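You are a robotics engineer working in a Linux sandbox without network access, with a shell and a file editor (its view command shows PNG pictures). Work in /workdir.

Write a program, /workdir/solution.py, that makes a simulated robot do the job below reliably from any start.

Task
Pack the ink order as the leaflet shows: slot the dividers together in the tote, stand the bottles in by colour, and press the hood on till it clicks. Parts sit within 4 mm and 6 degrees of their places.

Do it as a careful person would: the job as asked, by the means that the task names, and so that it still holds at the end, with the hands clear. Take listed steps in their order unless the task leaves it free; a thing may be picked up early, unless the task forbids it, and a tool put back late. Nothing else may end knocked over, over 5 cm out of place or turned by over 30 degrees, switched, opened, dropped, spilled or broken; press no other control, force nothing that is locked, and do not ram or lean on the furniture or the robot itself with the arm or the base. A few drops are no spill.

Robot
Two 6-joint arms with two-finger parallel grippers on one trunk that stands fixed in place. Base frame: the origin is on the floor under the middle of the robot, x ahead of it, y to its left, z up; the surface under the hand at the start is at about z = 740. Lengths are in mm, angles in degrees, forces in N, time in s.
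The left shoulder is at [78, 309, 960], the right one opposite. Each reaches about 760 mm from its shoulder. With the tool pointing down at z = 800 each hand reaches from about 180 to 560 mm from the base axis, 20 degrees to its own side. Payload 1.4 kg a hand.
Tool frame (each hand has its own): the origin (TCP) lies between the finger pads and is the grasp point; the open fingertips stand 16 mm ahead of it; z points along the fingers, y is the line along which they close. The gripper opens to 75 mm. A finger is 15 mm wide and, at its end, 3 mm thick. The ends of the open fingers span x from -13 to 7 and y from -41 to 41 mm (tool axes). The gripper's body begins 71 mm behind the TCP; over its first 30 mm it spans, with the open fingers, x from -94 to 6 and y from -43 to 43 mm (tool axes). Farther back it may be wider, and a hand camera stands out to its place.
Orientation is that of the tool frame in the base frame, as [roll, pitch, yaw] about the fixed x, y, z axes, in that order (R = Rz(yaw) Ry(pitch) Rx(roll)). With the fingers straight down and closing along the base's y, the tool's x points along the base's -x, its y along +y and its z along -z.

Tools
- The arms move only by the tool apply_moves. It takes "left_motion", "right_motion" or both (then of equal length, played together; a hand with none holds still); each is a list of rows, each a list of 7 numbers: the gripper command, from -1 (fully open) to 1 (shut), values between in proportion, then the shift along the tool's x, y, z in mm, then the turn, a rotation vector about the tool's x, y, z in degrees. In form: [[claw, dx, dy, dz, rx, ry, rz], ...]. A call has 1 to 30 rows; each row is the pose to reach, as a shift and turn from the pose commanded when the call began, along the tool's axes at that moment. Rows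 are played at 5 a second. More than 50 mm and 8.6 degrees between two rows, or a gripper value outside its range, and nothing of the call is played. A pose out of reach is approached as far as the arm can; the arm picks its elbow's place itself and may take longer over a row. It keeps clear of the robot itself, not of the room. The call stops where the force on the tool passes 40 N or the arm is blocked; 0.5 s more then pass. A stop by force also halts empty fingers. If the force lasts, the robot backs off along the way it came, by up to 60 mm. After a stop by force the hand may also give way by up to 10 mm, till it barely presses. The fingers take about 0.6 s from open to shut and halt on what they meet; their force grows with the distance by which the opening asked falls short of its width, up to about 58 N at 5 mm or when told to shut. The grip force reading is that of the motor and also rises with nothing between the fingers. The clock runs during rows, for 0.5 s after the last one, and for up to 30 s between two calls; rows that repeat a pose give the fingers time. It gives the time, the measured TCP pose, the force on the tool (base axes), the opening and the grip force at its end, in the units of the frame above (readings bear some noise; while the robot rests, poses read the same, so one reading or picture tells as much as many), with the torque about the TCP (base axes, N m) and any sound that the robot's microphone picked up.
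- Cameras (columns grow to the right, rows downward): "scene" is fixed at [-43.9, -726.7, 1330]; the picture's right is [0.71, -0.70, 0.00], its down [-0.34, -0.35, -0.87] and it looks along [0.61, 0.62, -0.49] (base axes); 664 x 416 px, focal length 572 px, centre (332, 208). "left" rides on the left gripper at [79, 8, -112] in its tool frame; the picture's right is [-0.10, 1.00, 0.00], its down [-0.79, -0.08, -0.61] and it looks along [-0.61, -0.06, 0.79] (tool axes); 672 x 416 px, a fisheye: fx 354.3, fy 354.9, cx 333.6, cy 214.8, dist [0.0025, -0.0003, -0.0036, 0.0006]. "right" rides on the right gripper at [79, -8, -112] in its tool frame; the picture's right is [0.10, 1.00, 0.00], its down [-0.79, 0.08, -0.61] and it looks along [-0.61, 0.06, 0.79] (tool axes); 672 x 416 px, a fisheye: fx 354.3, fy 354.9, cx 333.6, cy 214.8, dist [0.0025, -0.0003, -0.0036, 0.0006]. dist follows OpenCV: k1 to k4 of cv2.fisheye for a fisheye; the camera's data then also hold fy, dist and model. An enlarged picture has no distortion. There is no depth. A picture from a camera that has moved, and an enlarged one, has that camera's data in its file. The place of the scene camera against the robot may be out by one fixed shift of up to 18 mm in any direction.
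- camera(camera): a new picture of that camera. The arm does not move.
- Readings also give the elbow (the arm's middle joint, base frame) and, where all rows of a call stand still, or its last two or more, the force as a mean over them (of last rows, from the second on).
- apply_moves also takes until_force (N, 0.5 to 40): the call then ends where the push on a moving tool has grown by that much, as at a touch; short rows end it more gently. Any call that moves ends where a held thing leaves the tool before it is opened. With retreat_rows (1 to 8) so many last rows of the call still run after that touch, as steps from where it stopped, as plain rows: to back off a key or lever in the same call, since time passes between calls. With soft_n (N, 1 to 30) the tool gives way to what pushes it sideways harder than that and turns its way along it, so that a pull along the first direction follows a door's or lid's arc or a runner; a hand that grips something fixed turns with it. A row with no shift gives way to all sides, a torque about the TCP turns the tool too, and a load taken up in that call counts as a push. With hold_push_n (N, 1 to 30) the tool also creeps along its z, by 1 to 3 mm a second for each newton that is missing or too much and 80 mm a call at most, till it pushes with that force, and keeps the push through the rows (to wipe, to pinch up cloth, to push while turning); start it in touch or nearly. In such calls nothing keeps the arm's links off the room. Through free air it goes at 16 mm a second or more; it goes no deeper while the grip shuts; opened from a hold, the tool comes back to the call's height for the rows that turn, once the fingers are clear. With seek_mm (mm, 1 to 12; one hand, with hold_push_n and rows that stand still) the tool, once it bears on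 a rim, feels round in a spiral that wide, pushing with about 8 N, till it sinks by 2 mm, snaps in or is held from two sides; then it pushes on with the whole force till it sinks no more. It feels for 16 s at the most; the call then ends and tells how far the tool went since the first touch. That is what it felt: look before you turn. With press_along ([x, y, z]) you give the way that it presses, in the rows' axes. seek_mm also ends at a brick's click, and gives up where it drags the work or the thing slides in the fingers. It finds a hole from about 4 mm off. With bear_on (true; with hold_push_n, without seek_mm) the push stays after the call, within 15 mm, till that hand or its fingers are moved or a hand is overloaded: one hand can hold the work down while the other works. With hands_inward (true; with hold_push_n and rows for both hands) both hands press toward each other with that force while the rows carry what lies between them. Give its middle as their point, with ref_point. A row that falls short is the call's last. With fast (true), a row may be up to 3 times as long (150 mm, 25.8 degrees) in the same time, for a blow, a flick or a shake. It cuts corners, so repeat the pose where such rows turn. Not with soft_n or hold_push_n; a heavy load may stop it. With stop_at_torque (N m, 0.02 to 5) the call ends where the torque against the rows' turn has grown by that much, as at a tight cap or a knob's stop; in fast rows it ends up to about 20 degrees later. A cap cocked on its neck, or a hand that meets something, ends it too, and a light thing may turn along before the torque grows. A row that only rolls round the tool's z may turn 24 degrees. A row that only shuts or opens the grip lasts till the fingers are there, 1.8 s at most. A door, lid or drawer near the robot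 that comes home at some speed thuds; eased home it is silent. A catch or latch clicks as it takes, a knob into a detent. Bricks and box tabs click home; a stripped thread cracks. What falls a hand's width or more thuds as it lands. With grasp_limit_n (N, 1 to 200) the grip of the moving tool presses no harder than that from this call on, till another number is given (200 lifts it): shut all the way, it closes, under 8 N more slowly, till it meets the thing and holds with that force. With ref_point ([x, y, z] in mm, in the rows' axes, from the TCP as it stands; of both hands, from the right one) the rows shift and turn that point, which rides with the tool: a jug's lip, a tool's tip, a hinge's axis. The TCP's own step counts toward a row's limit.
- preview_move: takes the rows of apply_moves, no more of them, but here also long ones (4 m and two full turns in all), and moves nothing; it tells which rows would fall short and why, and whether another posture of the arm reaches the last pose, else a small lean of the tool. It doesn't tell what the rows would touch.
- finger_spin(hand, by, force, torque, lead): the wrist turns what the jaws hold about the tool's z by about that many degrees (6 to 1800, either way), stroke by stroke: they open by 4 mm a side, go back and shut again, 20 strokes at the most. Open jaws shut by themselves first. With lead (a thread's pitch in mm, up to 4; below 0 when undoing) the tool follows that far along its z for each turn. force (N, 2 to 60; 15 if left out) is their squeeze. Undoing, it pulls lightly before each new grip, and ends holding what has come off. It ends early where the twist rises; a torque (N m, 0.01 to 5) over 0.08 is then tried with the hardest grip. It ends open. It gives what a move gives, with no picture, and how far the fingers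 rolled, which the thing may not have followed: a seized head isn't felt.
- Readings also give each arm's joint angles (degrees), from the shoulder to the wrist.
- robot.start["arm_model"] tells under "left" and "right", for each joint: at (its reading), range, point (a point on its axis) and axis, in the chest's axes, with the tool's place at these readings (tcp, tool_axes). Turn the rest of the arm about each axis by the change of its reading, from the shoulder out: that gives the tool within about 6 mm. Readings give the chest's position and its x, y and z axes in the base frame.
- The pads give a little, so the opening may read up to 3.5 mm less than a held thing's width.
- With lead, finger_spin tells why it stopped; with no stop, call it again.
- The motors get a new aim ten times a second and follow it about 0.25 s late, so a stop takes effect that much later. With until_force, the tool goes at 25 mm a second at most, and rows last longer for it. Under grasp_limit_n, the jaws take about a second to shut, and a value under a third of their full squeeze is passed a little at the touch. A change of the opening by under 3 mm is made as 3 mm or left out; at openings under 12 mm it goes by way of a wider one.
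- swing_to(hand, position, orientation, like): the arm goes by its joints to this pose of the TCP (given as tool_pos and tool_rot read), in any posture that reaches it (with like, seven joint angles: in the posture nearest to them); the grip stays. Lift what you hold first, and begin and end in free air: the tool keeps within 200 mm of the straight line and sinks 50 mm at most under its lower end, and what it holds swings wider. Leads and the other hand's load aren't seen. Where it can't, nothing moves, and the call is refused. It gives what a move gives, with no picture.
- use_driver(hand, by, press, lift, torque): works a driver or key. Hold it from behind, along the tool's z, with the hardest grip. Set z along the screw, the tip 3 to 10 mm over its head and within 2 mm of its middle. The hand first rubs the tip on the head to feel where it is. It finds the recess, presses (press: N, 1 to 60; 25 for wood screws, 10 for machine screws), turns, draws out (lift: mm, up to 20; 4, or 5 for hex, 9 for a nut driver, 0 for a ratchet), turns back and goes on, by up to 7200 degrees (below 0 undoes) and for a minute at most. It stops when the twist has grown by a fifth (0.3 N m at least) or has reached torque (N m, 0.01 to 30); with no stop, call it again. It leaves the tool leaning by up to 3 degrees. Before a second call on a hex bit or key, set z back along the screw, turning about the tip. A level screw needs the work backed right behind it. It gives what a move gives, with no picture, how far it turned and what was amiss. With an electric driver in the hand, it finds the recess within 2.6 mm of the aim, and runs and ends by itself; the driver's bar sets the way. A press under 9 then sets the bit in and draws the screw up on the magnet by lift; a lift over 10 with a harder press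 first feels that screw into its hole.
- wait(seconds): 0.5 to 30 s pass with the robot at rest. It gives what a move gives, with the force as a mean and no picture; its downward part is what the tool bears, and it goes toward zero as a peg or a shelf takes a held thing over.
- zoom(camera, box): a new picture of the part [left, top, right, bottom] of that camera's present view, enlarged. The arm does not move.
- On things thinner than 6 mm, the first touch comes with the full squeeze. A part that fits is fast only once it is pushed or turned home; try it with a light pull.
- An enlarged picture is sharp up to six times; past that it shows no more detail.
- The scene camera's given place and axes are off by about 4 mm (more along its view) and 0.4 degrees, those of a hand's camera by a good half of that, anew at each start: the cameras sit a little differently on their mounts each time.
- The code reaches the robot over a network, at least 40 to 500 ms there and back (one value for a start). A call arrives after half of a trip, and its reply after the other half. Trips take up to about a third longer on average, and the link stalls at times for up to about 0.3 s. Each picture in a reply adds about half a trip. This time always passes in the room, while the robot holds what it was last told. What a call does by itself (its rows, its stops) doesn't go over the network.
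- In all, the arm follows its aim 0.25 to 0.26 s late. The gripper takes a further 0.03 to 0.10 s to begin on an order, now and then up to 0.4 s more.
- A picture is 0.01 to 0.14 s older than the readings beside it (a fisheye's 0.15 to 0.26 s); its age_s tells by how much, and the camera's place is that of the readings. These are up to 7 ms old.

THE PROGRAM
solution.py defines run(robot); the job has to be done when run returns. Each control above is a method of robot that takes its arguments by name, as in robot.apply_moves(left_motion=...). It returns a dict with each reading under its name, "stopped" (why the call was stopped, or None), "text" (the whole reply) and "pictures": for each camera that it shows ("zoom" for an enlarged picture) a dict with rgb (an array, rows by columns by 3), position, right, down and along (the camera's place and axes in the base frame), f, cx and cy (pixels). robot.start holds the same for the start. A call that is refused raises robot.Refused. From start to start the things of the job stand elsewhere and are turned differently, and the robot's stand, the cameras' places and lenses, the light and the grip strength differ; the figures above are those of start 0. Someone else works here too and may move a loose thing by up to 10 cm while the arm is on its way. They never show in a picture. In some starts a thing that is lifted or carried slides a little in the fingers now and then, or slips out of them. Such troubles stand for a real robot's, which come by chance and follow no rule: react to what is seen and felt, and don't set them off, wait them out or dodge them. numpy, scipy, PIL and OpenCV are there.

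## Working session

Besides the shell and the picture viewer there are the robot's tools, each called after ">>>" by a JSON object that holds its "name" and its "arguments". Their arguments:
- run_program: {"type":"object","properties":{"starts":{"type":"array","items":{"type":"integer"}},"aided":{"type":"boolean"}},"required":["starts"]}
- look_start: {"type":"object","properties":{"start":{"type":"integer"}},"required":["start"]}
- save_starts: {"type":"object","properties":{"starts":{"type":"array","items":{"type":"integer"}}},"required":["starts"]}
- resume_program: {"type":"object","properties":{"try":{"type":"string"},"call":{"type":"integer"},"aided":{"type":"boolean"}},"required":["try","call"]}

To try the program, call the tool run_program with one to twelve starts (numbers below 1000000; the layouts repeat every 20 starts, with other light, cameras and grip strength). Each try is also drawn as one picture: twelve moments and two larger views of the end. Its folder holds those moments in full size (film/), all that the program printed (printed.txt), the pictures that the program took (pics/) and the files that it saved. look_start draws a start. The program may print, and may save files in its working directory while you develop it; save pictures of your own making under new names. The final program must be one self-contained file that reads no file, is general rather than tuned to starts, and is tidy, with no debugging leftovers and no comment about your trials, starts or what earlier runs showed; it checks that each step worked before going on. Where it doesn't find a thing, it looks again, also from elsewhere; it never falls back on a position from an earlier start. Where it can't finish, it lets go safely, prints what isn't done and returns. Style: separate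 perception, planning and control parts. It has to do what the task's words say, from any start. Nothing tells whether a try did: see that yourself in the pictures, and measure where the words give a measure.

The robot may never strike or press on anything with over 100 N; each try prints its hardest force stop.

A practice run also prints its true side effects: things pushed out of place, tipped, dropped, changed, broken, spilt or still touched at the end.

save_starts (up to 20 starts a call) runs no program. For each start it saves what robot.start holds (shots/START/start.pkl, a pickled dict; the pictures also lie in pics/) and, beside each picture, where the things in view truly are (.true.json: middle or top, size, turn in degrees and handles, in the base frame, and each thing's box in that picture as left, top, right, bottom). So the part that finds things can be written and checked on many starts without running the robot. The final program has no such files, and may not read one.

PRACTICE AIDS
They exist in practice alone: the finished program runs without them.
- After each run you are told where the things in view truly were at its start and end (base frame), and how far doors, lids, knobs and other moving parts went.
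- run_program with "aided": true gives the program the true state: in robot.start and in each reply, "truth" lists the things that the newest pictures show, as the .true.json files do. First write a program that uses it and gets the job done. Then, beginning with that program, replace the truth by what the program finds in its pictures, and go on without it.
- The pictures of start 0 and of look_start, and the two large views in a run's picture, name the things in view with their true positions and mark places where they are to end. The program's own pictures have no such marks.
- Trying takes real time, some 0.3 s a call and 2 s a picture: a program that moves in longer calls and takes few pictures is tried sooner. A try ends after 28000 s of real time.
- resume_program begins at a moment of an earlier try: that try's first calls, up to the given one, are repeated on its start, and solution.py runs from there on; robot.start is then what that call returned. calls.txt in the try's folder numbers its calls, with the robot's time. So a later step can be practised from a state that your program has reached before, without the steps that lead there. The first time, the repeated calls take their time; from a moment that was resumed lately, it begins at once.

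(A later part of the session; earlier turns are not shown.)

```bash
cd /workdir; ls runs | tail -8; for s in 43 53 55 40; do echo "#### $s"; grep -nE '^(!!|== take_b|== set_down| plan|  bottles)' runs/025_start$s/log.txt | cut -c1-260 | tail -32; done; cat dev/ov.py dev/sum.sh
```

```text
024_start32
024_start34
025_start40
025_start43
025_start47
025_start53
025_start55
025_start59
#### 43
279:== take_bottle red bottle call 83 t 200
287:!! Setback with stand up: the red bottle is not where it was. call 88 t 210
306:  bottles red[667 -207] red[643 -413] red~[361 32] bla[417 -315] bla[504 -399] blu[521 -246] blu[530 -479] blu[350 -145] red[408 -420] bla[367 -232] bla[646 -312] blu[313 -377] 12
307: plan plan_raising red bottle left g5 lean45 cost34 from[361 -19] to[360 140 740] tilt0
309:== take_bottle red bottle call 94 t 228
317:!! Setback with stand up: the red bottle is not where it was. call 99 t 238
338:  bottles red[667 -207] red[643 -413] red~[362 32] bla[417 -315] blu[521 -246] bla[504 -399] blu[350 -146] blu[530 -479] red[408 -420] bla[367 -232] bla[646 -312] blu[313 -377] 12
339: plan plan_raising red bottle left g5 lean45 cost33 from[361 -19] to[360 140 740] tilt0
341:== take_bottle red bottle call 105 t 255
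349:!! Setback with stand up: the red bottle is not where it was. call 110 t 266
367:  bottles red[667 -207] red[643 -413] red~[364 32] bla[417 -315] bla[504 -398] blu[529 -479] blu[521 -246] blu[350 -145] red[408 -420] bla[367 -232] bla[646 -312] blu[313 -377] 12
368: plan plan_raising red bottle left g5 lean45 cost33 from[364 -19] to[360 140 740] tilt0
370:== take_bottle red bottle call 116 t 283
378:!! Setback with stand up: the red bottle is not where it was. call 121 t 293
396:  bottles red[667 -207] red[643 -413] red~[359 32] bla[417 -315] bla[504 -398] blu[530 -479] blu[521 -246] blu[351 -145] bla[367 -232] red[408 -420] bla[646 -312] blu[313 -377] 12
397: plan plan_raising red bottle left g5 lean45 cost34 from[359 -19] to[360 140 740] tilt0
399:== take_bottle red bottle call 127 t 311
407:!! Setback with stand up: the red bottle is not where it was. call 132 t 321
425:  bottles red[667 -207] red[643 -413] red~[360 32] bla[417 -315] bla[504 -398] blu[521 -246] blu[529 -479] blu[350 -145] red[408 -420] bla[367 -232] bla[646 -312] blu[313 -377] 12
426: plan plan_raising red bottle left g5 lean45 cost33 from[359 -19] to[360 140 740] tilt0
428:== take_bottle red bottle call 138 t 339
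436:!! Setback with stand up: the red bottle is not where it was. call 143 t 349
454:  bottles red[667 -207] red[643 -413] red~[359 32] bla[417 -315] bla[504 -398] blu[529 -479] blu[521 -246] blu[350 -145] red[408 -419] bla[367 -232] bla[645 -312] blu[313 -376] 12
455: plan plan_raising red bottle left g5 lean45 cost33 from[359 -19] to[360 140 740] tilt0
457:== take_bottle red bottle call 149 t 367
465:!! Setback with stand up: the red bottle is not where it was. call 154 t 377
486:  bottles red[667 -207] red[643 -413] red~[363 32] bla[417 -315] bla[504 -399] blu[350 -146] blu[529 -479] blu[521 -246] red[408 -420] bla[367 -232] bla[646 -312] blu[313 -377] 12
487: plan plan_raising red bottle left g5 lean45 cost33 from[363 -19] to[360 140 740] tilt0
489:== take_bottle red bottle call 160 t 395
497:!! Setback with stand up: the red bottle is not where it was. call 165 t 405
498:!! round 2 False call 165 t 405
502:!! calls 168 t 417.2 cpu 38 call 168 t 417
#### 53
132:  bottles red~[617 -262] bla[510 -438] blu[322 -191] bla[380 -425] red[505 -368] blu[440 -515] bla[615 -356] blu[485 -296] red[510 -532] blu[658 -546] bla[405 -339] red[613 -432] 12
133: plan plan_raising red bottle right g6 lean60 cost60 from[668 -258] to[360 -84 740] tilt0
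134:== take_bottle red bottle call 35 t 76
142:!! Setback with stand up: the red bottle is not where it was. call 39 t 85
164:  bottles red~[617 -262] bla[510 -438] bla[380 -425] blu[322 -191] blu[440 -515] blu[485 -296] red[505 -368] bla[615 -355] red[510 -532] blu[658 -546] bla[405 -339] red[613 -432] 12
165: plan plan_raising red bottle right g6 lean60 cost70 from[668 -258] to[360 -84 740] tilt0
166:== take_bottle red bottle call 42 t 92
174:!! Setback with stand up: the red bottle is not where it was. call 46 t 101
196:  bottles bla[510 -438] bla[380 -425] blu[322 -191] blu[484 -297] blu[439 -514] red[505 -368] red[510 -532] bla[615 -356] blu[659 -546] bla[405 -339] red[613 -432] 11
211:  bottles bla[380 -425] blu[322 -191] blu[439 -514] bla[405 -339] bla[509 -440] red[504 -369] red[509 -535] bla[617 -356] blu[483 -297] blu[659 -549] red[614 -435] red~[648 -261] 12
212: plan plan_raising none
213: plan plan_clearing black bottle right g0 lean28 cost2 from[617 -356] to[360 -28 740] tilt0
214:== take_bottle black bottle call 51 t 112
224:!! Setback with stand up: the black bottle slipped out of the fingers. call 57 t 125
243:  bottles bla[510 -438] bla[380 -425] bla[601 -354] red[505 -367] blu[322 -191] blu[439 -514] blu[485 -296] red[510 -532] blu[659 -546] red[615 -433] bla[405 -339] red~[616 -262] 12
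244: plan plan_raising red bottle right g6 lean60 cost68 from[667 -259] to[360 -84 740] tilt0
245:== take_bottle red bottle call 61 t 131
253:!! Setback with stand up: the red bottle is not where it was. call 65 t 139
276:  bottles red~[616 -263] bla[510 -438] bla[380 -425] bla[601 -356] blu[322 -191] red[505 -368] blu[440 -515] blu[485 -297] red[511 -532] blu[659 -546] bla[405 -339] red[614 -432] 12
277: plan plan_raising red bottle right g6 lean60 cost57 from[667 -259] to[360 -84 740] tilt0
278:== take_bottle red bottle call 68 t 147
286:!! Setback with stand up: the red bottle is not where it was. call 72 t 156
308:  bottles red~[615 -263] bla[510 -438] bla[600 -356] bla[380 -424] red[505 -367] blu[322 -191] blu[484 -297] blu[440 -514] red[510 -532] blu[658 -546] bla[405 -339] red[613 -432] 12
309: plan plan_raising red bottle right g6 lean60 cost55 from[666 -260] to[360 -84 740] tilt0
310:== take_bottle red bottle call 75 t 163
318:!! Setback with stand up: the red bottle is not where it was. call 79 t 172
340:  bottles red~[616 -262] bla[510 -438] bla[380 -424] blu[322 -191] bla[600 -356] blu[484 -297] red[505 -367] blu[439 -514] red[510 -532] blu[658 -545] bla[405 -339] red[613 -432] 12
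341: plan plan_raising red bottle right g6 lean60 cost62 from[667 -259] to[360 -84 740] tilt0
342:== take_bottle red bottle call 82 t 179
350:!! Setback with stand up: the red bottle is not where it was. call 86 t 188
351:!! round 0 False call 86 t 188
355:!! calls 88 t 195.2 cpu 33 call 88 t 195
#### 55
118:== set_down call 35 t 81
119:!! Setback with stand up: the right hand has no free way. call 35 t 81
121:== set_down call 35 t 81
122:!! Setback with stand up: the right hand has no free way. call 35 t 81
124:== set_down call 35 t 81
125:!! Setback with stand up: the right hand has no free way. call 35 t 81
127:== set_down call 35 t 81
128:!! Setback with stand up: the right hand has no free way. call 35 t 81
130:== set_down call 35 t 81
131:!! Setback with stand up: the right hand has no free way. call 35 t 81
133:== set_down call 35 t 81
134:!! Setback with stand up: the right hand has no free way. call 35 t 81
136:== set_down call 35 t 81
137:!! Setback with stand up: the right hand has no free way. call 35 t 81
138:!! round 0 False call 35 t 81
140:== set_down call 35 t 81
141:!! Setback with withdraw: the right hand has no free way. call 35 t 81
143:== set_down call 35 t 81
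144:!! Setback with withdraw: the right hand has no free way. call 35 t 81
146:== set_down call 35 t 81
147:!! Setback with withdraw: the right hand has no free way. call 35 t 81
149:== set_down call 35 t 81
150:!! Setback with withdraw: the right hand has no free way. call 35 t 81
152:== set_down call 35 t 81
153:!! Setback with withdraw: the right hand has no free way. call 35 t 81
155:== set_down call 35 t 81
156:!! Setback with withdraw: the right hand has no free way. call 35 t 81
158:== set_down call 35 t 81
159:!! Setback with withdraw: the right hand has no free way. call 35 t 81
161:== set_down call 35 t 81
162:!! Setback with withdraw: the right hand has no free way. call 35 t 81
163:!! calls 35 t 80.6 cpu 13 call 35 t 81
#### 40
263:  bottles red~[686 -156] red[436 -443] blu[573 -440] bla[437 -338] bla[376 -220] blu[458 -177] blu[346 -140] bla[512 -339] bla[618 -274] red[513 -265] blu[361 -342] red[600 -346] red[631 -186] 13
264: plan plan_raising none
265: plan plan_clearing red bottle right g0 lean33 cost6 from[631 -186] to[360 -28 740] tilt0
266:== take_bottle red bottle call 52 t 128
293:== take_bottle done: red bottle in tote frame [95.0 -176.5 97.0 0.2 -0.7 11.3] base [627.6 -189.4 837.0]
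294:== set_down call 66 t 154
302: plan plan_raising none
303: plan plan_clearing black bottle right g0 lean28 cost2 from[618 -274] to[360 140 740] tilt0
304:== take_bottle black bottle call 71 t 167
319:== take_bottle done: black bottle in tote frame [84.1 -267.5 102.4 0.1 -0.5 1.4] base [614.6 -280.1 842.4]
320:== set_down call 79 t 185
328: plan plan_raising none
329: plan plan_clearing red bottle right g0 lean20 cost1 from[514 -265] to[360 -420 740] tilt0
330:== take_bottle red bottle call 85 t 203
345:== take_bottle done: red bottle in tote frame [-22.4 -259.9 125.3 0.0 0.6 1.4] base [506.9 -270.4 865.3]
346:== set_down call 93 t 220
354: plan plan_raising red bottle right g4 lean40 cost146 from[729 -129] to[510 -476 740] tilt0
355:== take_bottle red bottle call 98 t 232
359:!! Setback with stand up: the red bottle is not where it was. call 100 t 238
380:  bottles bla[364 149] red[361 -25] bla[374 -218] bla[507 -338] blu[456 -176] blu[560 -440] red[423 -443] bla[432 -336] red[353 -410] blu[357 -340] red[595 -345] blu[344 -138] 12
381:!! round 1 True call 103 t 247
383: plan red bottle right g0 lean30 cost3 from[361 -25] to[535 -37 748] tilt0
384:== take_bottle red bottle call 103 t 247
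399:== take_bottle done: red bottle in tote frame [-187.3 -18.6 111.1 -0.3 0.9 41.6] base [347.9 -25.2 851.1]
402:!! dropped red bottle [314 -28 832]
424:  bottles bla[364 149] blu[344 -138] bla[374 -218] bla[507 -338] bla[432 -336] blu[456 -176] red[423 -442] blu[560 -439] red[353 -409] blu[357 -340] red[595 -344] 11
436:  bottles bla[364 149] blu[344 -138] bla[374 -218] red[353 -409] blu[357 -340] blu[456 -176] blu[561 -439] red[423 -442] red[595 -344] bla[508 -337] bla[432 -335] 11
455:  bottles bla[364 149] blu[344 -138] bla[374 -217] blu[456 -175] bla[508 -337] blu[358 -339] blu[561 -438] bla[433 -335] red[423 -441] red[354 -409] red[596 -342] 11
473:  bottles bla[364 149] red[354 -409] bla[429 -342] blu[354 -345] blu[560 -447] bla[506 -344] red[421 -449] blu[452 -180] red[595 -351] blu[339 -142] bla[369 -222] 11
490:  bottles bla[364 149] blu[560 -447] blu[456 -179] blu[359 -343] blu[345 -140] bla[375 -221] red[356 -413] red[318 -27] bla[434 -339] red[426 -446] bla[510 -340] red[596 -346] 12
491:!! round 2 True call 123 t 297
494:!! calls 124 t 301.3 cpu 42 call 124 t 301
import sys,cv2,glob,numpy as np
# ov.py run cols scale idx... : montage of overlay pictures (prefix r for raw)
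d='/workdir/runs/'+sys.argv[1];cols=int(sys.argv[2]);s=float(sys.argv[3]);ims=[]
zs=sorted(glob.glob(d+'/pics/*_zoom.png'),key=lambda f:int(f.split('/')[-1].split('_')[0]))
for a in sys.argv[4:]:
    im=None if a[0]=='r' else cv2.imread(f'{d}/o{int(a):03d}.jpg')
    if im is None:
        i=int(a.lstrip('r'));im=cv2.imread(zs[i-1]).astype(np.float32);im=np.clip(255*(im/np.percentile(im,98))**.8,0,255).astype(np.uint8);cv2.putText(im,str(i),(3,18),0,.6,(0,255,255),1)
    ims.append(cv2.resize(im,(int(672*s),int(672*s)),interpolation=cv2.INTER_AREA))
while len(ims)%cols: ims.append(ims[0]*0)
cv2.imwrite('/workdir/tmp/a.png',np.vstack([np.hstack(ims[i:i+cols]) for i in range(0,len(ims),cols)]))
#!/bin/bash
# sum.sh NNN : one line per start
for d in /workdir/runs/$1_start*; do echo "$(basename $d) picks $(grep -c '^== take_.* call' $d/log.txt) presses $(grep -c '^== press' $d/log.txt) feelF $(grep -c 'feel False' $d/log.txt) enterF $(grep -c 'enter False' $d/log.txt) seatF $(grep -c 'seated False' $d/log.txt) steerF $(grep -c 'steer False' $d/log.txt) | $(grep -v '^calls' $d/printed.txt | head -3 | tr '\n' ' ' | cut -c1-150) $(grep '^calls' $d/printed.txt)"; grep -n "stopped" $d/log.txt | sed 's/dq.*\] b/b/' | cut -c1-170; done
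```

```bash
cd /workdir; sed -n 300,318p runs/025_start43/log.txt | cut -c1-220; echo; sed -n 128,143p runs/025_start53/log.txt| cut -c1-220; echo; sed -n 95,120p runs/025_start55/log.txt | cut -c1-260; sed -n 354,360p runs/025_start40/log.txt | cut -c1-200
```

```text
      fit bottle s0.65 n138 d[4.4 -3.6 -3.3 0.1 -0.3 -0.0] 0.0s
      fit bottle s0.73 n122 d[-0.6 4.4 -2.7 0.3 -0.4 0.1] 0.0s
      fit bottle s0.76 n150 d[5.8 -0.1 -2.7 0.2 -0.1 0.0] 0.0s
      fit bottle s0.67 n66 d[1.3 -1.3 -3.6 -0.4 -0.4 0.0] 0.0s
      fit bottle s0.20 n161 d[0.2 -2.7 0.4 0.1 -0.1 -0.1] 0.0s
      fit bottle s0.23 n129 d[0.7 -0.9 -1.0 0.1 -0.0 -0.0] 0.0s
  bottles red[667 -207] red[643 -413] red~[361 32] bla[417 -315] bla[504 -399] blu[521 -246] blu[530 -479] blu[350 -145] red[408 -420] bla[367 -232] bla[646 -312] blu[313 -377] 12
 plan plan_raising red bottle left g5 lean45 cost34 from[361 -19] to[360 140 740] tilt0
    play right c94 t228 n6 dq[-0.25 -5.63 8.78 1.17 0.25 -0.80] lag[-0.36 -0.63 0.20 0.31 0.57 -0.44] b75 z250.8 F[0 1 0] w40.0 
== take_bottle red bottle call 94 t 228
    play left c96 t235 n31 dq[31.12 13.74 33.65 -58.88 -38.43 -51.14] lag[0.31 0.55 0.18 -0.35 -0.77 -0.15] b112 z69.6 F[-1 2 0] w38.1 
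    look left pic32 f301
      fit bottle s0.53 n120 d[1.8 0.6 -0.2 0.3 -1.0 -0.1] 0.0s
  steer True left[0.2 1.8 3.7 0.0 -0.4 0.1]
    play left c98 t238 n6 dq[0.11 7.96 1.62 -9.81 -0.19 0.48] lag[0.21 0.69 0.19 -0.33 -0.72 0.23] b114 z26.2 F[-0 0 1] w38.1 
    look left pic33 f301
      fit bottle s0.21 n40 d[1.3 -1.2 0.6 -0.5 -0.7 -0.0] 0.2s
!! Setback with stand up: the red bottle is not where it was. call 99 t 238
    play left c100 t242 n14 dq[-0.16 -18.45 -9.38 27.87 -0.13 -0.12] lag[0.15 -0.64 -0.79 0.55 -0.05 0.25] b105 z149.7 F[-1 -0 -2] w38.1 

      fit bottle s0.14 n133 d[-0.3 2.7 -1.8 0.1 -0.0 0.1] 0.0s
      fit bottle s0.06 n122 d[-0.9 1.8 0.5 0.0 0.1 0.0] 0.0s
      fit bottle s0.24 n82 d[0.4 -6.5 -3.3 -5.6 0.0 -0.0] 0.0s
      fit bottle s0.16 n79 d[0.4 4.6 -3.3 1.5 -0.0 -0.0] 0.0s
  bottles red~[617 -262] bla[510 -438] blu[322 -191] bla[380 -425] red[505 -368] blu[440 -515] bla[615 -356] blu[485 -296] red[510 -532] blu[658 -546] bla[405 -339] red[613 -432] 12
 plan plan_raising red bottle right g6 lean60 cost60 from[668 -258] to[360 -84 740] tilt0
== take_bottle red bottle call 35 t 76
    play right c36 t82 n18 dq[10.48 29.03 3.87 -48.09 1.77 6.54] lag[0.21 0.66 0.05 -0.68 0.19 0.31] b71 z70.2 F[-1 -2 1] w37.8 
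    look right pic15 f301
      fit bottle s0.45 n113 d[-1.5 -1.2 -0.4 -0.8 0.2 0.0] 0.3s
  steer True left[-0.2 0.3 4.4 -0.1 -0.5 0.0]
    play right c38 t85 n6 dq[-0.04 4.94 2.31 -8.01 -0.03 -0.02] lag[0.07 0.83 0.36 -0.46 -0.25 0.05] b74 z27.9 F[1 -0 1] w37.8 
    look right pic16 f301
      fit bottle s0.25 n61 d[-1.9 -0.8 -1.3 -2.0 0.4 -0.0] 0.3s
!! Setback with stand up: the red bottle is not where it was. call 39 t 85
    play right c40 t88 n14 dq[-0.04 -10.46 -11.49 22.19 0.00 -0.02] lag[0.04 -1.08 -0.62 0.47 -0.09 -0.04] b62 z150.0 F[0 -0 -0] w37.8 

      fit bottle s0.76 n118 d[-4.6 3.0 2.7 3.4 -0.2 0.0] 0.0s
  bottles blu[697 -411] red[651 -183] bla[598 -267] blu[368 -182] blu[507 -193] red[487 -448] blu[382 -428] red[512 -264] bla[433 -265] bla[479 -341] red[588 -368] bla~[362 -344] 12
 plan plan_raising black bottle right g6 lean65 cost141 from[372 -294] to[360 -84 740] tilt0
== take_bottle black bottle call 26 t 59
    play right c27 t69 n28 dq[-20.16 -9.12 65.29 -57.75 -28.62 -99.46] lag[-0.09 0.46 -0.77 0.65 -0.26 -0.32] b134 z63.5 F[-0 1 0] w38.0 
    look right pic11 f301
      fit bottle s0.73 n116 d[2.6 3.7 -0.8 0.5 0.5 -0.1] 0.0s
  steer True left[-2.6 3.8 1.9 -0.4 0.0 -0.1]
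    play right c29 t72 n6 dq[1.64 11.78 -0.59 -11.85 0.52 1.52] lag[0.39 0.51 -0.55 -0.71 0.43 0.56] b133 z25.1 F[-2 0 1] w38.0 
    look right pic12 f301
      fit bottle s0.78 n65 d[1.3 1.1 -1.7 0.4 -0.2 -0.1] 0.0s
    play right c31 t74 n2 dq[0.02 -0.39 0.14 0.94 -0.62 0.06] lag[0.04 0.19 -0.35 0.26 -0.31 0.00] b133 z25.1 F[1 0 0] w38.0 
   step want[-0.00 -0.00 -0.00 0.69 -0.62 -0.00] got[0.02 -0.39 0.14 0.94 -0.62 0.06]
    look right pic13 f301
      fit bottle s0.78 n69 d[0.2 0.5 1.7 0.3 0.0 0.0] 0.0s
  steer True left[-0.3 0.7 -1.4 0.2 0.9 -0.3]
    play right c33 t75 n2 dq[0.33 -0.40 0.26 0.08 0.17 0.31] lag[-0.03 0.17 -0.24 0.11 -0.36 -0.03] b133 z25.1 F[-0 0 -0] w25.2 
    play right c34 t79 n13 dq[-0.00 -22.52 -11.61 35.09 0.38 -0.08] lag[0.06 -0.90 -0.70 -0.45 -0.34 0.13] b122 z140.4 F[-1 1 -3] w25.2 
== take_bottle done: black bottle in tote frame [-168.5 -279.2 134.6 46.7 -88.6 77.8] base [363.9 -291.4 874.6]
== set_down call 34 t 79
!! Setback with stand up: the right hand has no free way. call 34 t 79
    play right c35 t81 n4 dq[0.15 -2.41 -3.06 5.36 0.13 0.14] lag[-0.09 -0.71 -1.08 0.20 -0.09 -0.09] b119 z161.0 F[0 0 -2] w25.2 
== let_go call 35 t 81
== set_down call 35 t 81
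!! Setback with stand up: the right hand has no free way. call 35 t 81
== let_go call 35 t 81
 plan plan_raising red bottle right g4 lean40 cost146 from[729 -129] to[510 -476 740] tilt0
== take_bottle red bottle call 98 t 232
    play right c99 t238 n25 dq[38.24 46.03 -31.09 -45.83 3.33 -25.35] lag[0.25 0.95 -0.56 -0.53 0.33 -0.48] b79 z71.0 F[-1 -1 1] w39.7 
    look right pic37 f301
      fit bottle s0.07 n115 d[-2.1 -3.7 -0.2 -1.5 0.2 -0.0] 0.3s
!! Setback with stand up: the red bottle is not where it was. call 100 t 238
    play right c101 t242 n10 dq[0.02 -9.09 -4.44 13.35 0.12 0.05] lag[0.02 -1.07 -1.30 1.16 -0.13 -0.09] b74 z152.5 F[0 -0 -1] w39.7 
```

```bash
cd /workdir; python dev/ov.py 025_start43 2 0.9 32 33 && cp tmp/a.png tmp/m0.png && python dev/ov.py 025_start53 3 0.9 14 15 16 && cp tmp/a.png tmp/m1.png && python dev/ov.py 025_start40 2 0.9 37 36 && cp tmp/a.png tmp/m2.png; ls runs/025_start40/o0{2,3}*
```

```text
runs/025_start40/o020.jpg
runs/025_start40/o021.jpg
runs/025_start40/o022.jpg
runs/025_start40/o023.jpg
runs/025_start40/o024.jpg
runs/025_start40/o025.jpg
runs/025_start40/o026.jpg
runs/025_start40/o027.jpg
runs/025_start40/o028.jpg
runs/025_start40/o029.jpg
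runs/025_start40/o030.jpg
runs/025_start40/o031.jpg
runs/025_start40/o032.jpg
runs/025_start40/o033.jpg
runs/025_start40/o034.jpg
runs/025_start40/o035.jpg
runs/025_start40/o036.jpg
runs/025_start40/o037.jpg
runs/025_start40/o038.jpg
runs/025_start40/o039.jpg
```

View /workdir/tmp/m0.png

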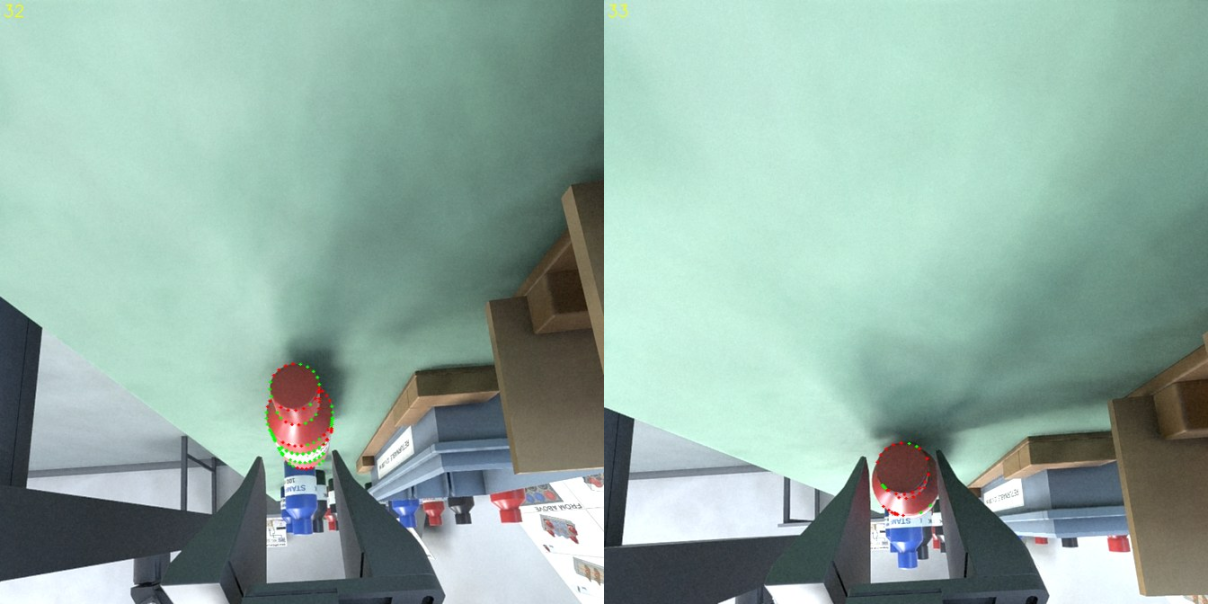

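View /workdir/tmp/m1.png

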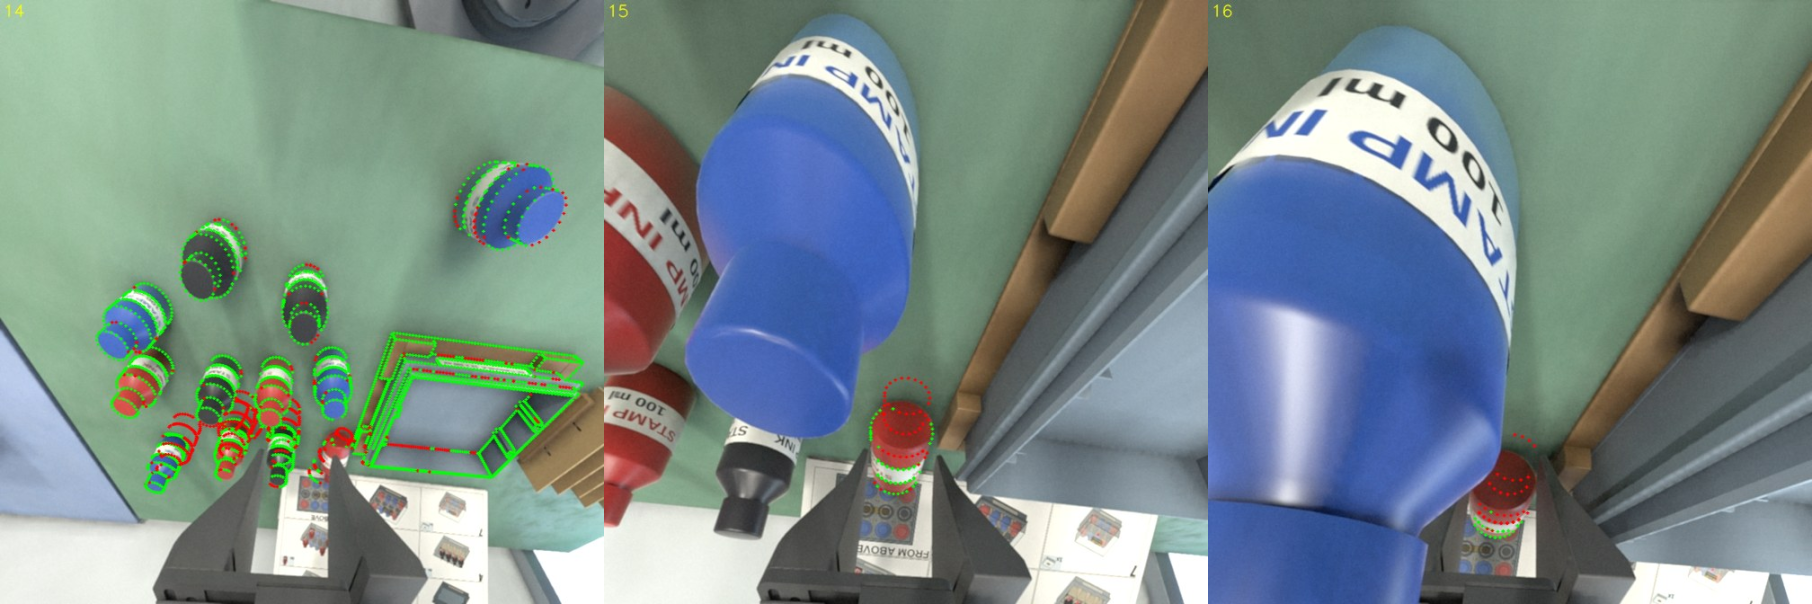

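View /workdir/tmp/m2.png

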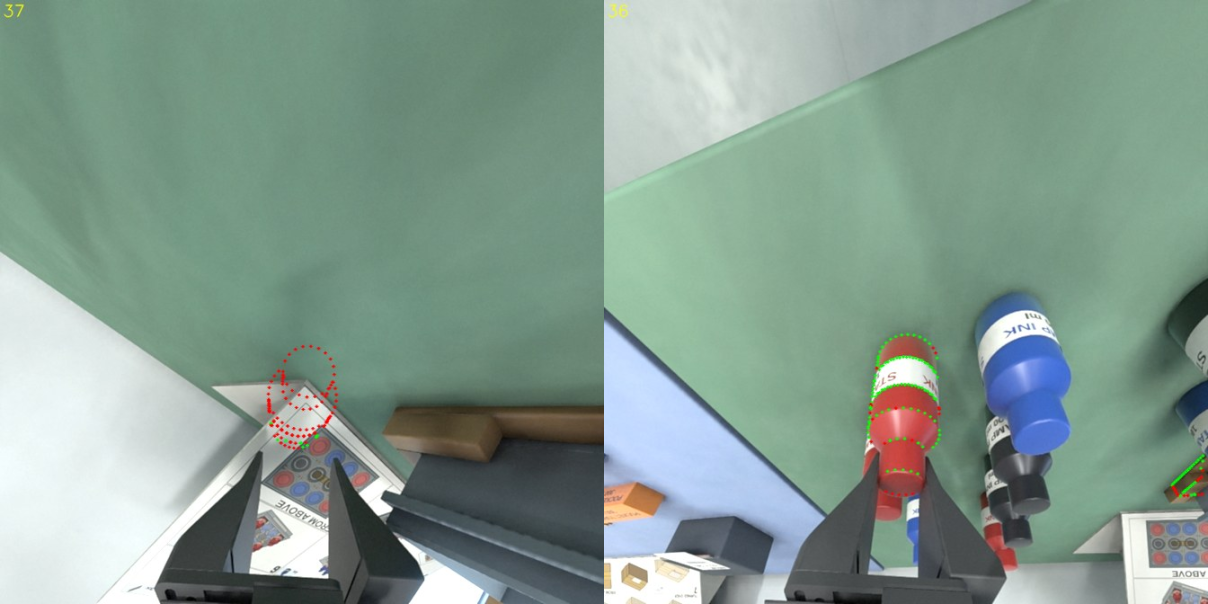

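```bash
cd /workdir; cat tmp/lw.py; cat dev/dl.py; cat dev/sub.py; cat tmp/f3.py; ls runs/025_start55/pics | head; cat runs/025_start55/pics/*_zoom.json | head -30; ls runs/025_start55
```

```text
import sys;sys.path.insert(0,'/workdir/dev');sys.path.insert(0,'/workdir/tmp')
from dl import *
LAY={**pickle.load(open('/workdir/tmp/lay0.pkl','rb')),**pickle.load(open('/workdir/tmp/lay1.pkl','rb'))}
COL=dict(black=BLACK,blue=BLUE,red=RED)
class R: pass
def world(s,bottles=True,packed=False):
    r=R();r.start=start_of(s);job=Job(r);sc=job.scene;C=sc.calibration;l=LAY[s];t=np.array(l['tote'])
    C.state[24:26]=[585.5 if s==19 else 534.5,round((t[1]+10)/50)*50-10 if s!=14 else 36]
    sc.rack.place=l['rack'];sc.hood.place=l['hood'];sc.add(sc.rack,sc.hood,*sc.dividers)
    if packed:
        for d,(seat,n) in zip(sc.dividers[::-1],DIVIDER_SEATS): d.holder,d.place=sc.tote,seat
    for c,xy in l['bottles']+l.get('extra',[]) if bottles else []: sc.add(new_bottle(COL[c],pose([*xy,740])))
    for k,h in sc.hands.items(): h._set(pose([300,400 if k=='left' else -400,1050],tool_rotation(0,0)))
    return job,sc
def lean(p): return angle_between(p.grip[:3,2],-UP)*np.sign(p.grip[0,2])
import glob,json,pickle,sys,time
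for _f in sorted(glob.glob('/workdir/src/[0-9]*.py')):
    exec(compile(open(_f).read(),_f,'exec'),globals())
np.set_printoptions(precision=2,suppress=True,linewidth=170)
def load(run,i):
    f=glob.glob(f'/workdir/runs/{run}*/pics/{i:03d}_*.png')[0]
    p=json.load(open(f[:-4]+'.json'));p['rgb']=cv2.imread(f)[:,:,::-1]
    return View(p)
def draw(view,placed,idx=(0,),s=1,gain=None):
    im=view.rgb[:,:,::-1]
    im=np.clip(255*(im/np.percentile(im,98))**0.8,0,255).astype(np.uint8)
    im=cv2.resize(im,None,fx=s,fy=s,interpolation=cv2.INTER_CUBIC)
    for i in idx:
        e=EdgeSet(view,placed,i,1.5,3.0); sup=e.support(placed[i][1])
        for p,q in zip(e.pixels,sup):
            cv2.circle(im,tuple(int(round(x)) for x in ((p+.5)*s-.5)*8),int(8*(1 if s==1 else 1.3)),(0,255,0) if q>.25 else (0,0,255),-1,cv2.LINE_AA,3)
    return im
def tile(ims,cols,out='/workdir/tmp/a.png',scale=1):
    H=max(i.shape[0] for i in ims);W=max(i.shape[1] for i in ims)
    ims=[np.pad(i,((0,H-i.shape[0]),(0,W-i.shape[1]),(0,0))) for i in ims]
    while len(ims)%cols: ims.append(ims[0]*0)
    im=np.vstack([np.hstack(ims[i:i+cols]) for i in range(0,len(ims),cols)])
    if scale!=1: im=cv2.resize(im,None,fx=scale,fy=scale,interpolation=cv2.INTER_AREA)
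    cv2.imwrite(out,im)
def mount(side):
    s=1 if side=='left' else -1
    return pose([79,8*s,-112],nearest_rotation([[-.1*s,1,0],[-.79,-.08*s,-.61],[-.61,-.06*s,.79]]))
def label(im,t):
    cv2.putText(im,t,(3,18),0,.55,(0,255,255),1,cv2.LINE_AA);return im
def calibrate(make,P,fixed,groups,iters=6,verbose=True):
    """groups: list of [views, frame, others]; refines P and frames"""
    keys=[k for k in P if k not in fixed]
    for it in range(iters):
        B=make(**P);Bs=[make(**{**P,k:P[k]+.001}) for k in keys]
        n=len(keys)+6*len(groups);H=np.eye(n)*1e-2;g=np.zeros(n)
        for gi,(vs,T,oth) in enumerate(groups):
            eye=inverse(T)[:3,3];O=B.outline(eye,2.0001)[0]
            if isinstance(B,RoundBody):
                from scipy.spatial import cKDTree
                dO=[]
                for b in Bs:
                    o=b.outline(eye,2.0001)[0];d=o[cKDTree(o).query(O)[1]]-O;d[np.linalg.norm(d,axis=1)>.01]=0;dO.append(d*1000)
            else:
                corners=lambda b:np.vstack([s.corners for s in b.solids]);C=corners(B);E=[];o=0
                for s in B.solids:
                    for e in s.edges: E.append([o+np.argmin(np.abs(s.corners-p).sum(1)) for p in e])
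                    o+=len(s.corners)
                E=np.array(E);A=C[E[:,0]];D=C[E[:,1]]-A;dC=[(corners(b)-C)*1000 for b in Bs]
            for v in vs:
                e=EdgeSet(v,[(B,T),*oth],0,3.5 if it<iters/2 else 1.2,2.0001)
                if len(e.points)<10: continue
                gaps,w=e.pull(T,1.5 if it<iters/3 else .6 if it<iters*2/3 else .25);now=e.moved(T);p0=e.points.copy()
                if isinstance(B,RoundBody):
                    j=cKDTree(O).query(p0)[1];dP=[d[j] for d in dO]
                else:
                    lam=np.clip(((p0[:,None]-A)*D).sum(2)/(D*D).sum(1),0,1);d=np.linalg.norm(A+lam[...,None]*D-p0[:,None],axis=2);j=d.argmin(1);l=lam[np.arange(len(j)),j][:,None]
                    dP=[(1-l)*d[E[j,0]]+l*d[E[j,1]] for d in dC]
                J=np.zeros((n,len(gaps)))
                for ki in range(len(keys)):
                    e.points=p0+.01*dP[ki];J[ki]=(e.moved(T)-now)/.01
                e.points=p0
                J[len(keys)+6*gi:len(keys)+6*gi+6]=np.array([e.moved(nudge(T,.01*x))-now for x in np.eye(6)])/.01
                H+=(J*w)@J.T;g+=J@(w*gaps)
        x=np.linalg.solve(H+np.diag([.5]*len(keys)+[0]*6*len(groups)),g)
        for k,d in zip(keys,x): P[k]+=d
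        for i,G in enumerate(groups): G[1]=nudge(G[1],x[len(keys)+6*i:len(keys)+6*i+6])
        if verbose and it>=iters-2: print({k:round(float(v),2) for k,v in P.items()})
    return P
def multi(view,body,T,spread,oth=(),n=12,reach=10,seed=0):
    rng=np.random.default_rng(seed)
    fs=[fit_body(view,body,T,spread,oth,reach,start=nudge(T,rng.normal(size=6)*np.array(spread)*(.7 if i else 0))) for i in range(n)]
    return max(fs,key=lambda f:f.support*min(1,f.points/max(g.points for g in fs)*1.3))
def survey(s):
    """views and replies of the survey: list of (side, view, reply, commanded)"""
    d=glob.glob(f'/workdir/runs/00[78]_start{s}')[0]
    fs=sorted(glob.glob(d+'/pics/*_zoom.png'));log=pickle.load(open(d+'/log.pkl','rb'));out=[];last={}
    for side,G,r in log:
        if side+'_tool_pos' in r: last[side]=r
        else:
            f=fs.pop(0);p=json.load(open(f[:-4]+'.json'));p['rgb']=cv2.imread(f)[:,:,::-1]
            out.append((side,View(p),last[side],G))
    return out
def start_of(s): return pickle.load(open(f'/workdir/shots/{s}/start.pkl','rb'))
def bgr(v): return np.ascontiguousarray(v.rgb[:,:,::-1]).astype(np.uint8)
def rp(r,side): return pose(r[side+'_tool_pos'],Rotation.from_euler('xyz',r[side+'_tool_rot'],degrees=True).as_matrix())
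def plot(series,w=900,h=170,marks=True):
    """series: list of panels; a panel is (title,[(x,y),...])"""
    ims=[];cols=[(0,0,220),(0,150,0),(220,0,0),(0,150,200),(180,0,180),(90,90,90)]
    for title,cs in series:
        im=np.full((h,w,3),255,np.uint8);X=np.concatenate([np.asarray(c[0],float) for c in cs]);Y=np.concatenate([np.asarray(c[1],float) for c in cs])
        f=lambda x,y:np.c_[45+(np.asarray(x)-X.min())/(np.ptp(X)+1e-9)*(w-55),h-14-(np.asarray(y)-Y.min())/(np.ptp(Y)+1e-9)*(h-28)].astype(np.int32)
        for y in np.linspace(Y.min(),Y.max(),5):
            p=f([X.min(),X.max()],[y,y]);cv2.line(im,tuple(p[0]),tuple(p[1]),(225,225,225));cv2.putText(im,'%.2f'%y,(0,p[0,1]+4),0,.38,(0,0,0))
        for c,col in zip(cs,cols*9):
            p=f(*c[:2])
            if len(c)<3: cv2.polylines(im,[p],False,col,1,cv2.LINE_AA)
            if marks:
                for q in p: cv2.circle(im,tuple(q),2,col,-1)
        cv2.putText(im,f'{title}  x {X.min():.1f}..{X.max():.1f}',(50,11),0,.42,(0,0,0));ims.append(im)
    return np.vstack(ims)
def sub(p,*pairs):
    p='/workdir/'+p;s=open(p).read()
    for a,b in pairs:
        assert a in s,(p,a)
        assert s.count(a)==1,('multiple',p,a)
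        s=s.replace(a,b)
    open(p,'w').write(s)
from lw import *
for s in range(int(sys.argv[1]),20,2):
    job,sc=world(s);out=[];t=time.process_time()
    for seat,L in DIVIDER_SEATS:
        p=plan_divider(sc,[d for d in sc.dividers if d.holder is sc.rack and d.body is DIVIDERS[L]],seat,L)
        if p.hand is None: out.append('NONE');continue
        out.append(f"{p.hand.side[0]}c{p.cost:.0f}");p.thing.move_to(sc.tote.frame@seat,sc.tote)
    out.append('|')
    for c in CELLS:
        for k in range(9):
            if all(map(sc.is_packed,sc.bottles([c]))): break
            try: p=job.next_bottle_move(c)
            except Failure as e: out.append('NONE');break
            cell=p.goal[2,3]>742
            out.append(f"{p.hand.side[0]}{lean(p):.0f}c{p.cost:.0f}"+('' if cell else '>'))
            p.thing.move_to(p.goal,sc.tote if cell else None)
    p=plan_hood(sc);out.append(f"| {p.hand and p.hand.side[0]}{lean(p):.0f}")
    sc.hood.move_to(p.goal,sc.tote);posts=[]
    for hand,y in ((job.left,78),(job.right,-78)):
        posts.append(plan_press(sc,[hand],apply(sc.tote.frame,[0,y,116.7]),[(hand_body(0),t) for _,t in posts]))
        T=posts[-1][1];out.append(f"l{angle_between(T[:3,2],-UP):.0f}h{np.degrees(np.arctan2(T[1,2],T[0,2])):.0f}")
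    out.append('gap%.0f'%(hand_clearance([posts[1][1]],0,[(hand_body(0),posts[0][1])])[0]))
    print(s,*out,'%.0fs'%(time.process_time()-t),flush=True)
000_left.json
000_left.png
000_right.json
000_right.png
000_scene.json
000_scene.png
002_zoom.json
002_zoom.png
005_zoom.json
005_zoom.png
{"position": [373.0, -190.9, 1057.2], "right": [-0.4211, 0.9063, -0.0349], "down": [0.4767, 0.2538, 0.8417], "along": [0.7717, 0.3378, -0.5389], "f": 301.0, "cx": 333.0, "cy": 542.4, "age_s": 0.189}{"position": [305.9, -347.4, 1088.7], "right": [-0.0855, 0.9963, -0.0071], "down": [0.6038, 0.0574, 0.795], "along": [0.7925, 0.0637, -0.6064], "f": 301.0, "cx": 333.0, "cy": 542.4, "age_s": 0.176}{"position": [409.1, -350.5, 1059.1], "right": [-0.0544, 0.9983, -0.0185], "down": [0.4942, 0.043, 0.8683], "along": [0.8677, 0.0382, -0.4957], "f": 301.0, "cx": 333.0, "cy": 542.4, "age_s": 0.166}{"position": [268.5, -220.7, 964.9], "right": [-0.6138, 0.7884, -0.041], "down": [0.0552, 0.0947, 0.994], "along": [0.7876, 0.6077, -0.1016], "f": 301.0, "cx": 333.0, "cy": 542.4, "age_s": 0.186}{"position": [363.9, 151.1, 1056.6], "right": [0.4243, 0.9049, 0.0335], "down": [0.4711, -0.2522, 0.8453], "along": [0.7733, -0.3429, -0.5333], "f": 301.0, "cx": 333.0, "cy": 542.4, "age_s": 0.218}{"position": [370.4, 250.2, 1058.5], "right": [0.0591, 0.9973, 0.0436], "down": [0.5297, -0.0684, 0.8455], "along": [0.8461, -0.0268, -0.5323], "f": 301.0, "cx": 333.0, "cy": 542.4, "age_s": 0.231}{"position": [372.2, 425.1, 1060.0], "right": [-0.1922, 0.9805, 0.0413], "down": [0.5414, 0.0708, 0.8378], "along": [0.8185, 0.1833, -0.5444], "f": 301.0, "cx": 333.0, "cy": 542.4, "age_s": 0.236}{"position": [242.7, -283.9, 935.2], "right": [-0.2437, 0.9697, -0.0172], "down": [0.3529, 0.1051, 0.9297], "along": [0.9034, 0.2205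, -0.3677], "f": 301.0, "cx": 333.0, "cy": 542.4, "age_s": 0.169}{"position": [242.1, -290.0, 890.9], "right": [-0.2383, 0.971, -0.0186], "down": [0.351, 0.1039, 0.9306], "along": [0.9055, 0.2152, -0.3656], "f": 301.0, "cx": 333.0, "cy": 542.4, "age_s": 0.174}{"position": [311.5, -343.1, 1088.3], "right": [-0.0688, 0.9975, -0.0153], "down": [0.5917, 0.0531, 0.8044], "along": [0.8032, 0.0462, -0.5939], "f": 301.0, "cx": 333.0, "cy": 542.4, "age_s": 0.17}{"position": [294.5, -498.9, 870.3], "right": [-0.8885, 0.1205, -0.4429], "down": [-0.3201, 0.5287, 0.7861], "along": [0.3288, 0.8402, -0.4312], "f": 301.0, "cx": 333.0, "cy": 542.4, "age_s": 0.164}{"position": [310.5, -499.8, 831.0], "right": [-0.8895, 0.1169, -0.4417], "down": [-0.3213, 0.5272, 0.7866], "along": [0.3248, 0.8417, -0.4315], "f": 301.0, "cx": 333.0, "cy": 542.4, "age_s": 0.189}{"position": [309.7, -499.2, 829.4], "right": [-0.8926, 0.1211, -0.4342], "down": [-0.3179, 0.514, 0.7967], "along": [0.3196, 0.8492, -0.4203], "f": 301.0, "cx": 333.0, "cy": 542.4, "age_s": 0.173}calls.txt
ev.pkl
film
film.png
log.txt
o001.jpg
o002.jpg
o003.jpg
o004.jpg
o005.jpg
o006.jpg
o007.jpg
o008.jpg
o009.jpg
o010.jpg
o011.jpg
o012.jpg
o013.jpg
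pics
printed.txt
snap.pkl
solution.py
```

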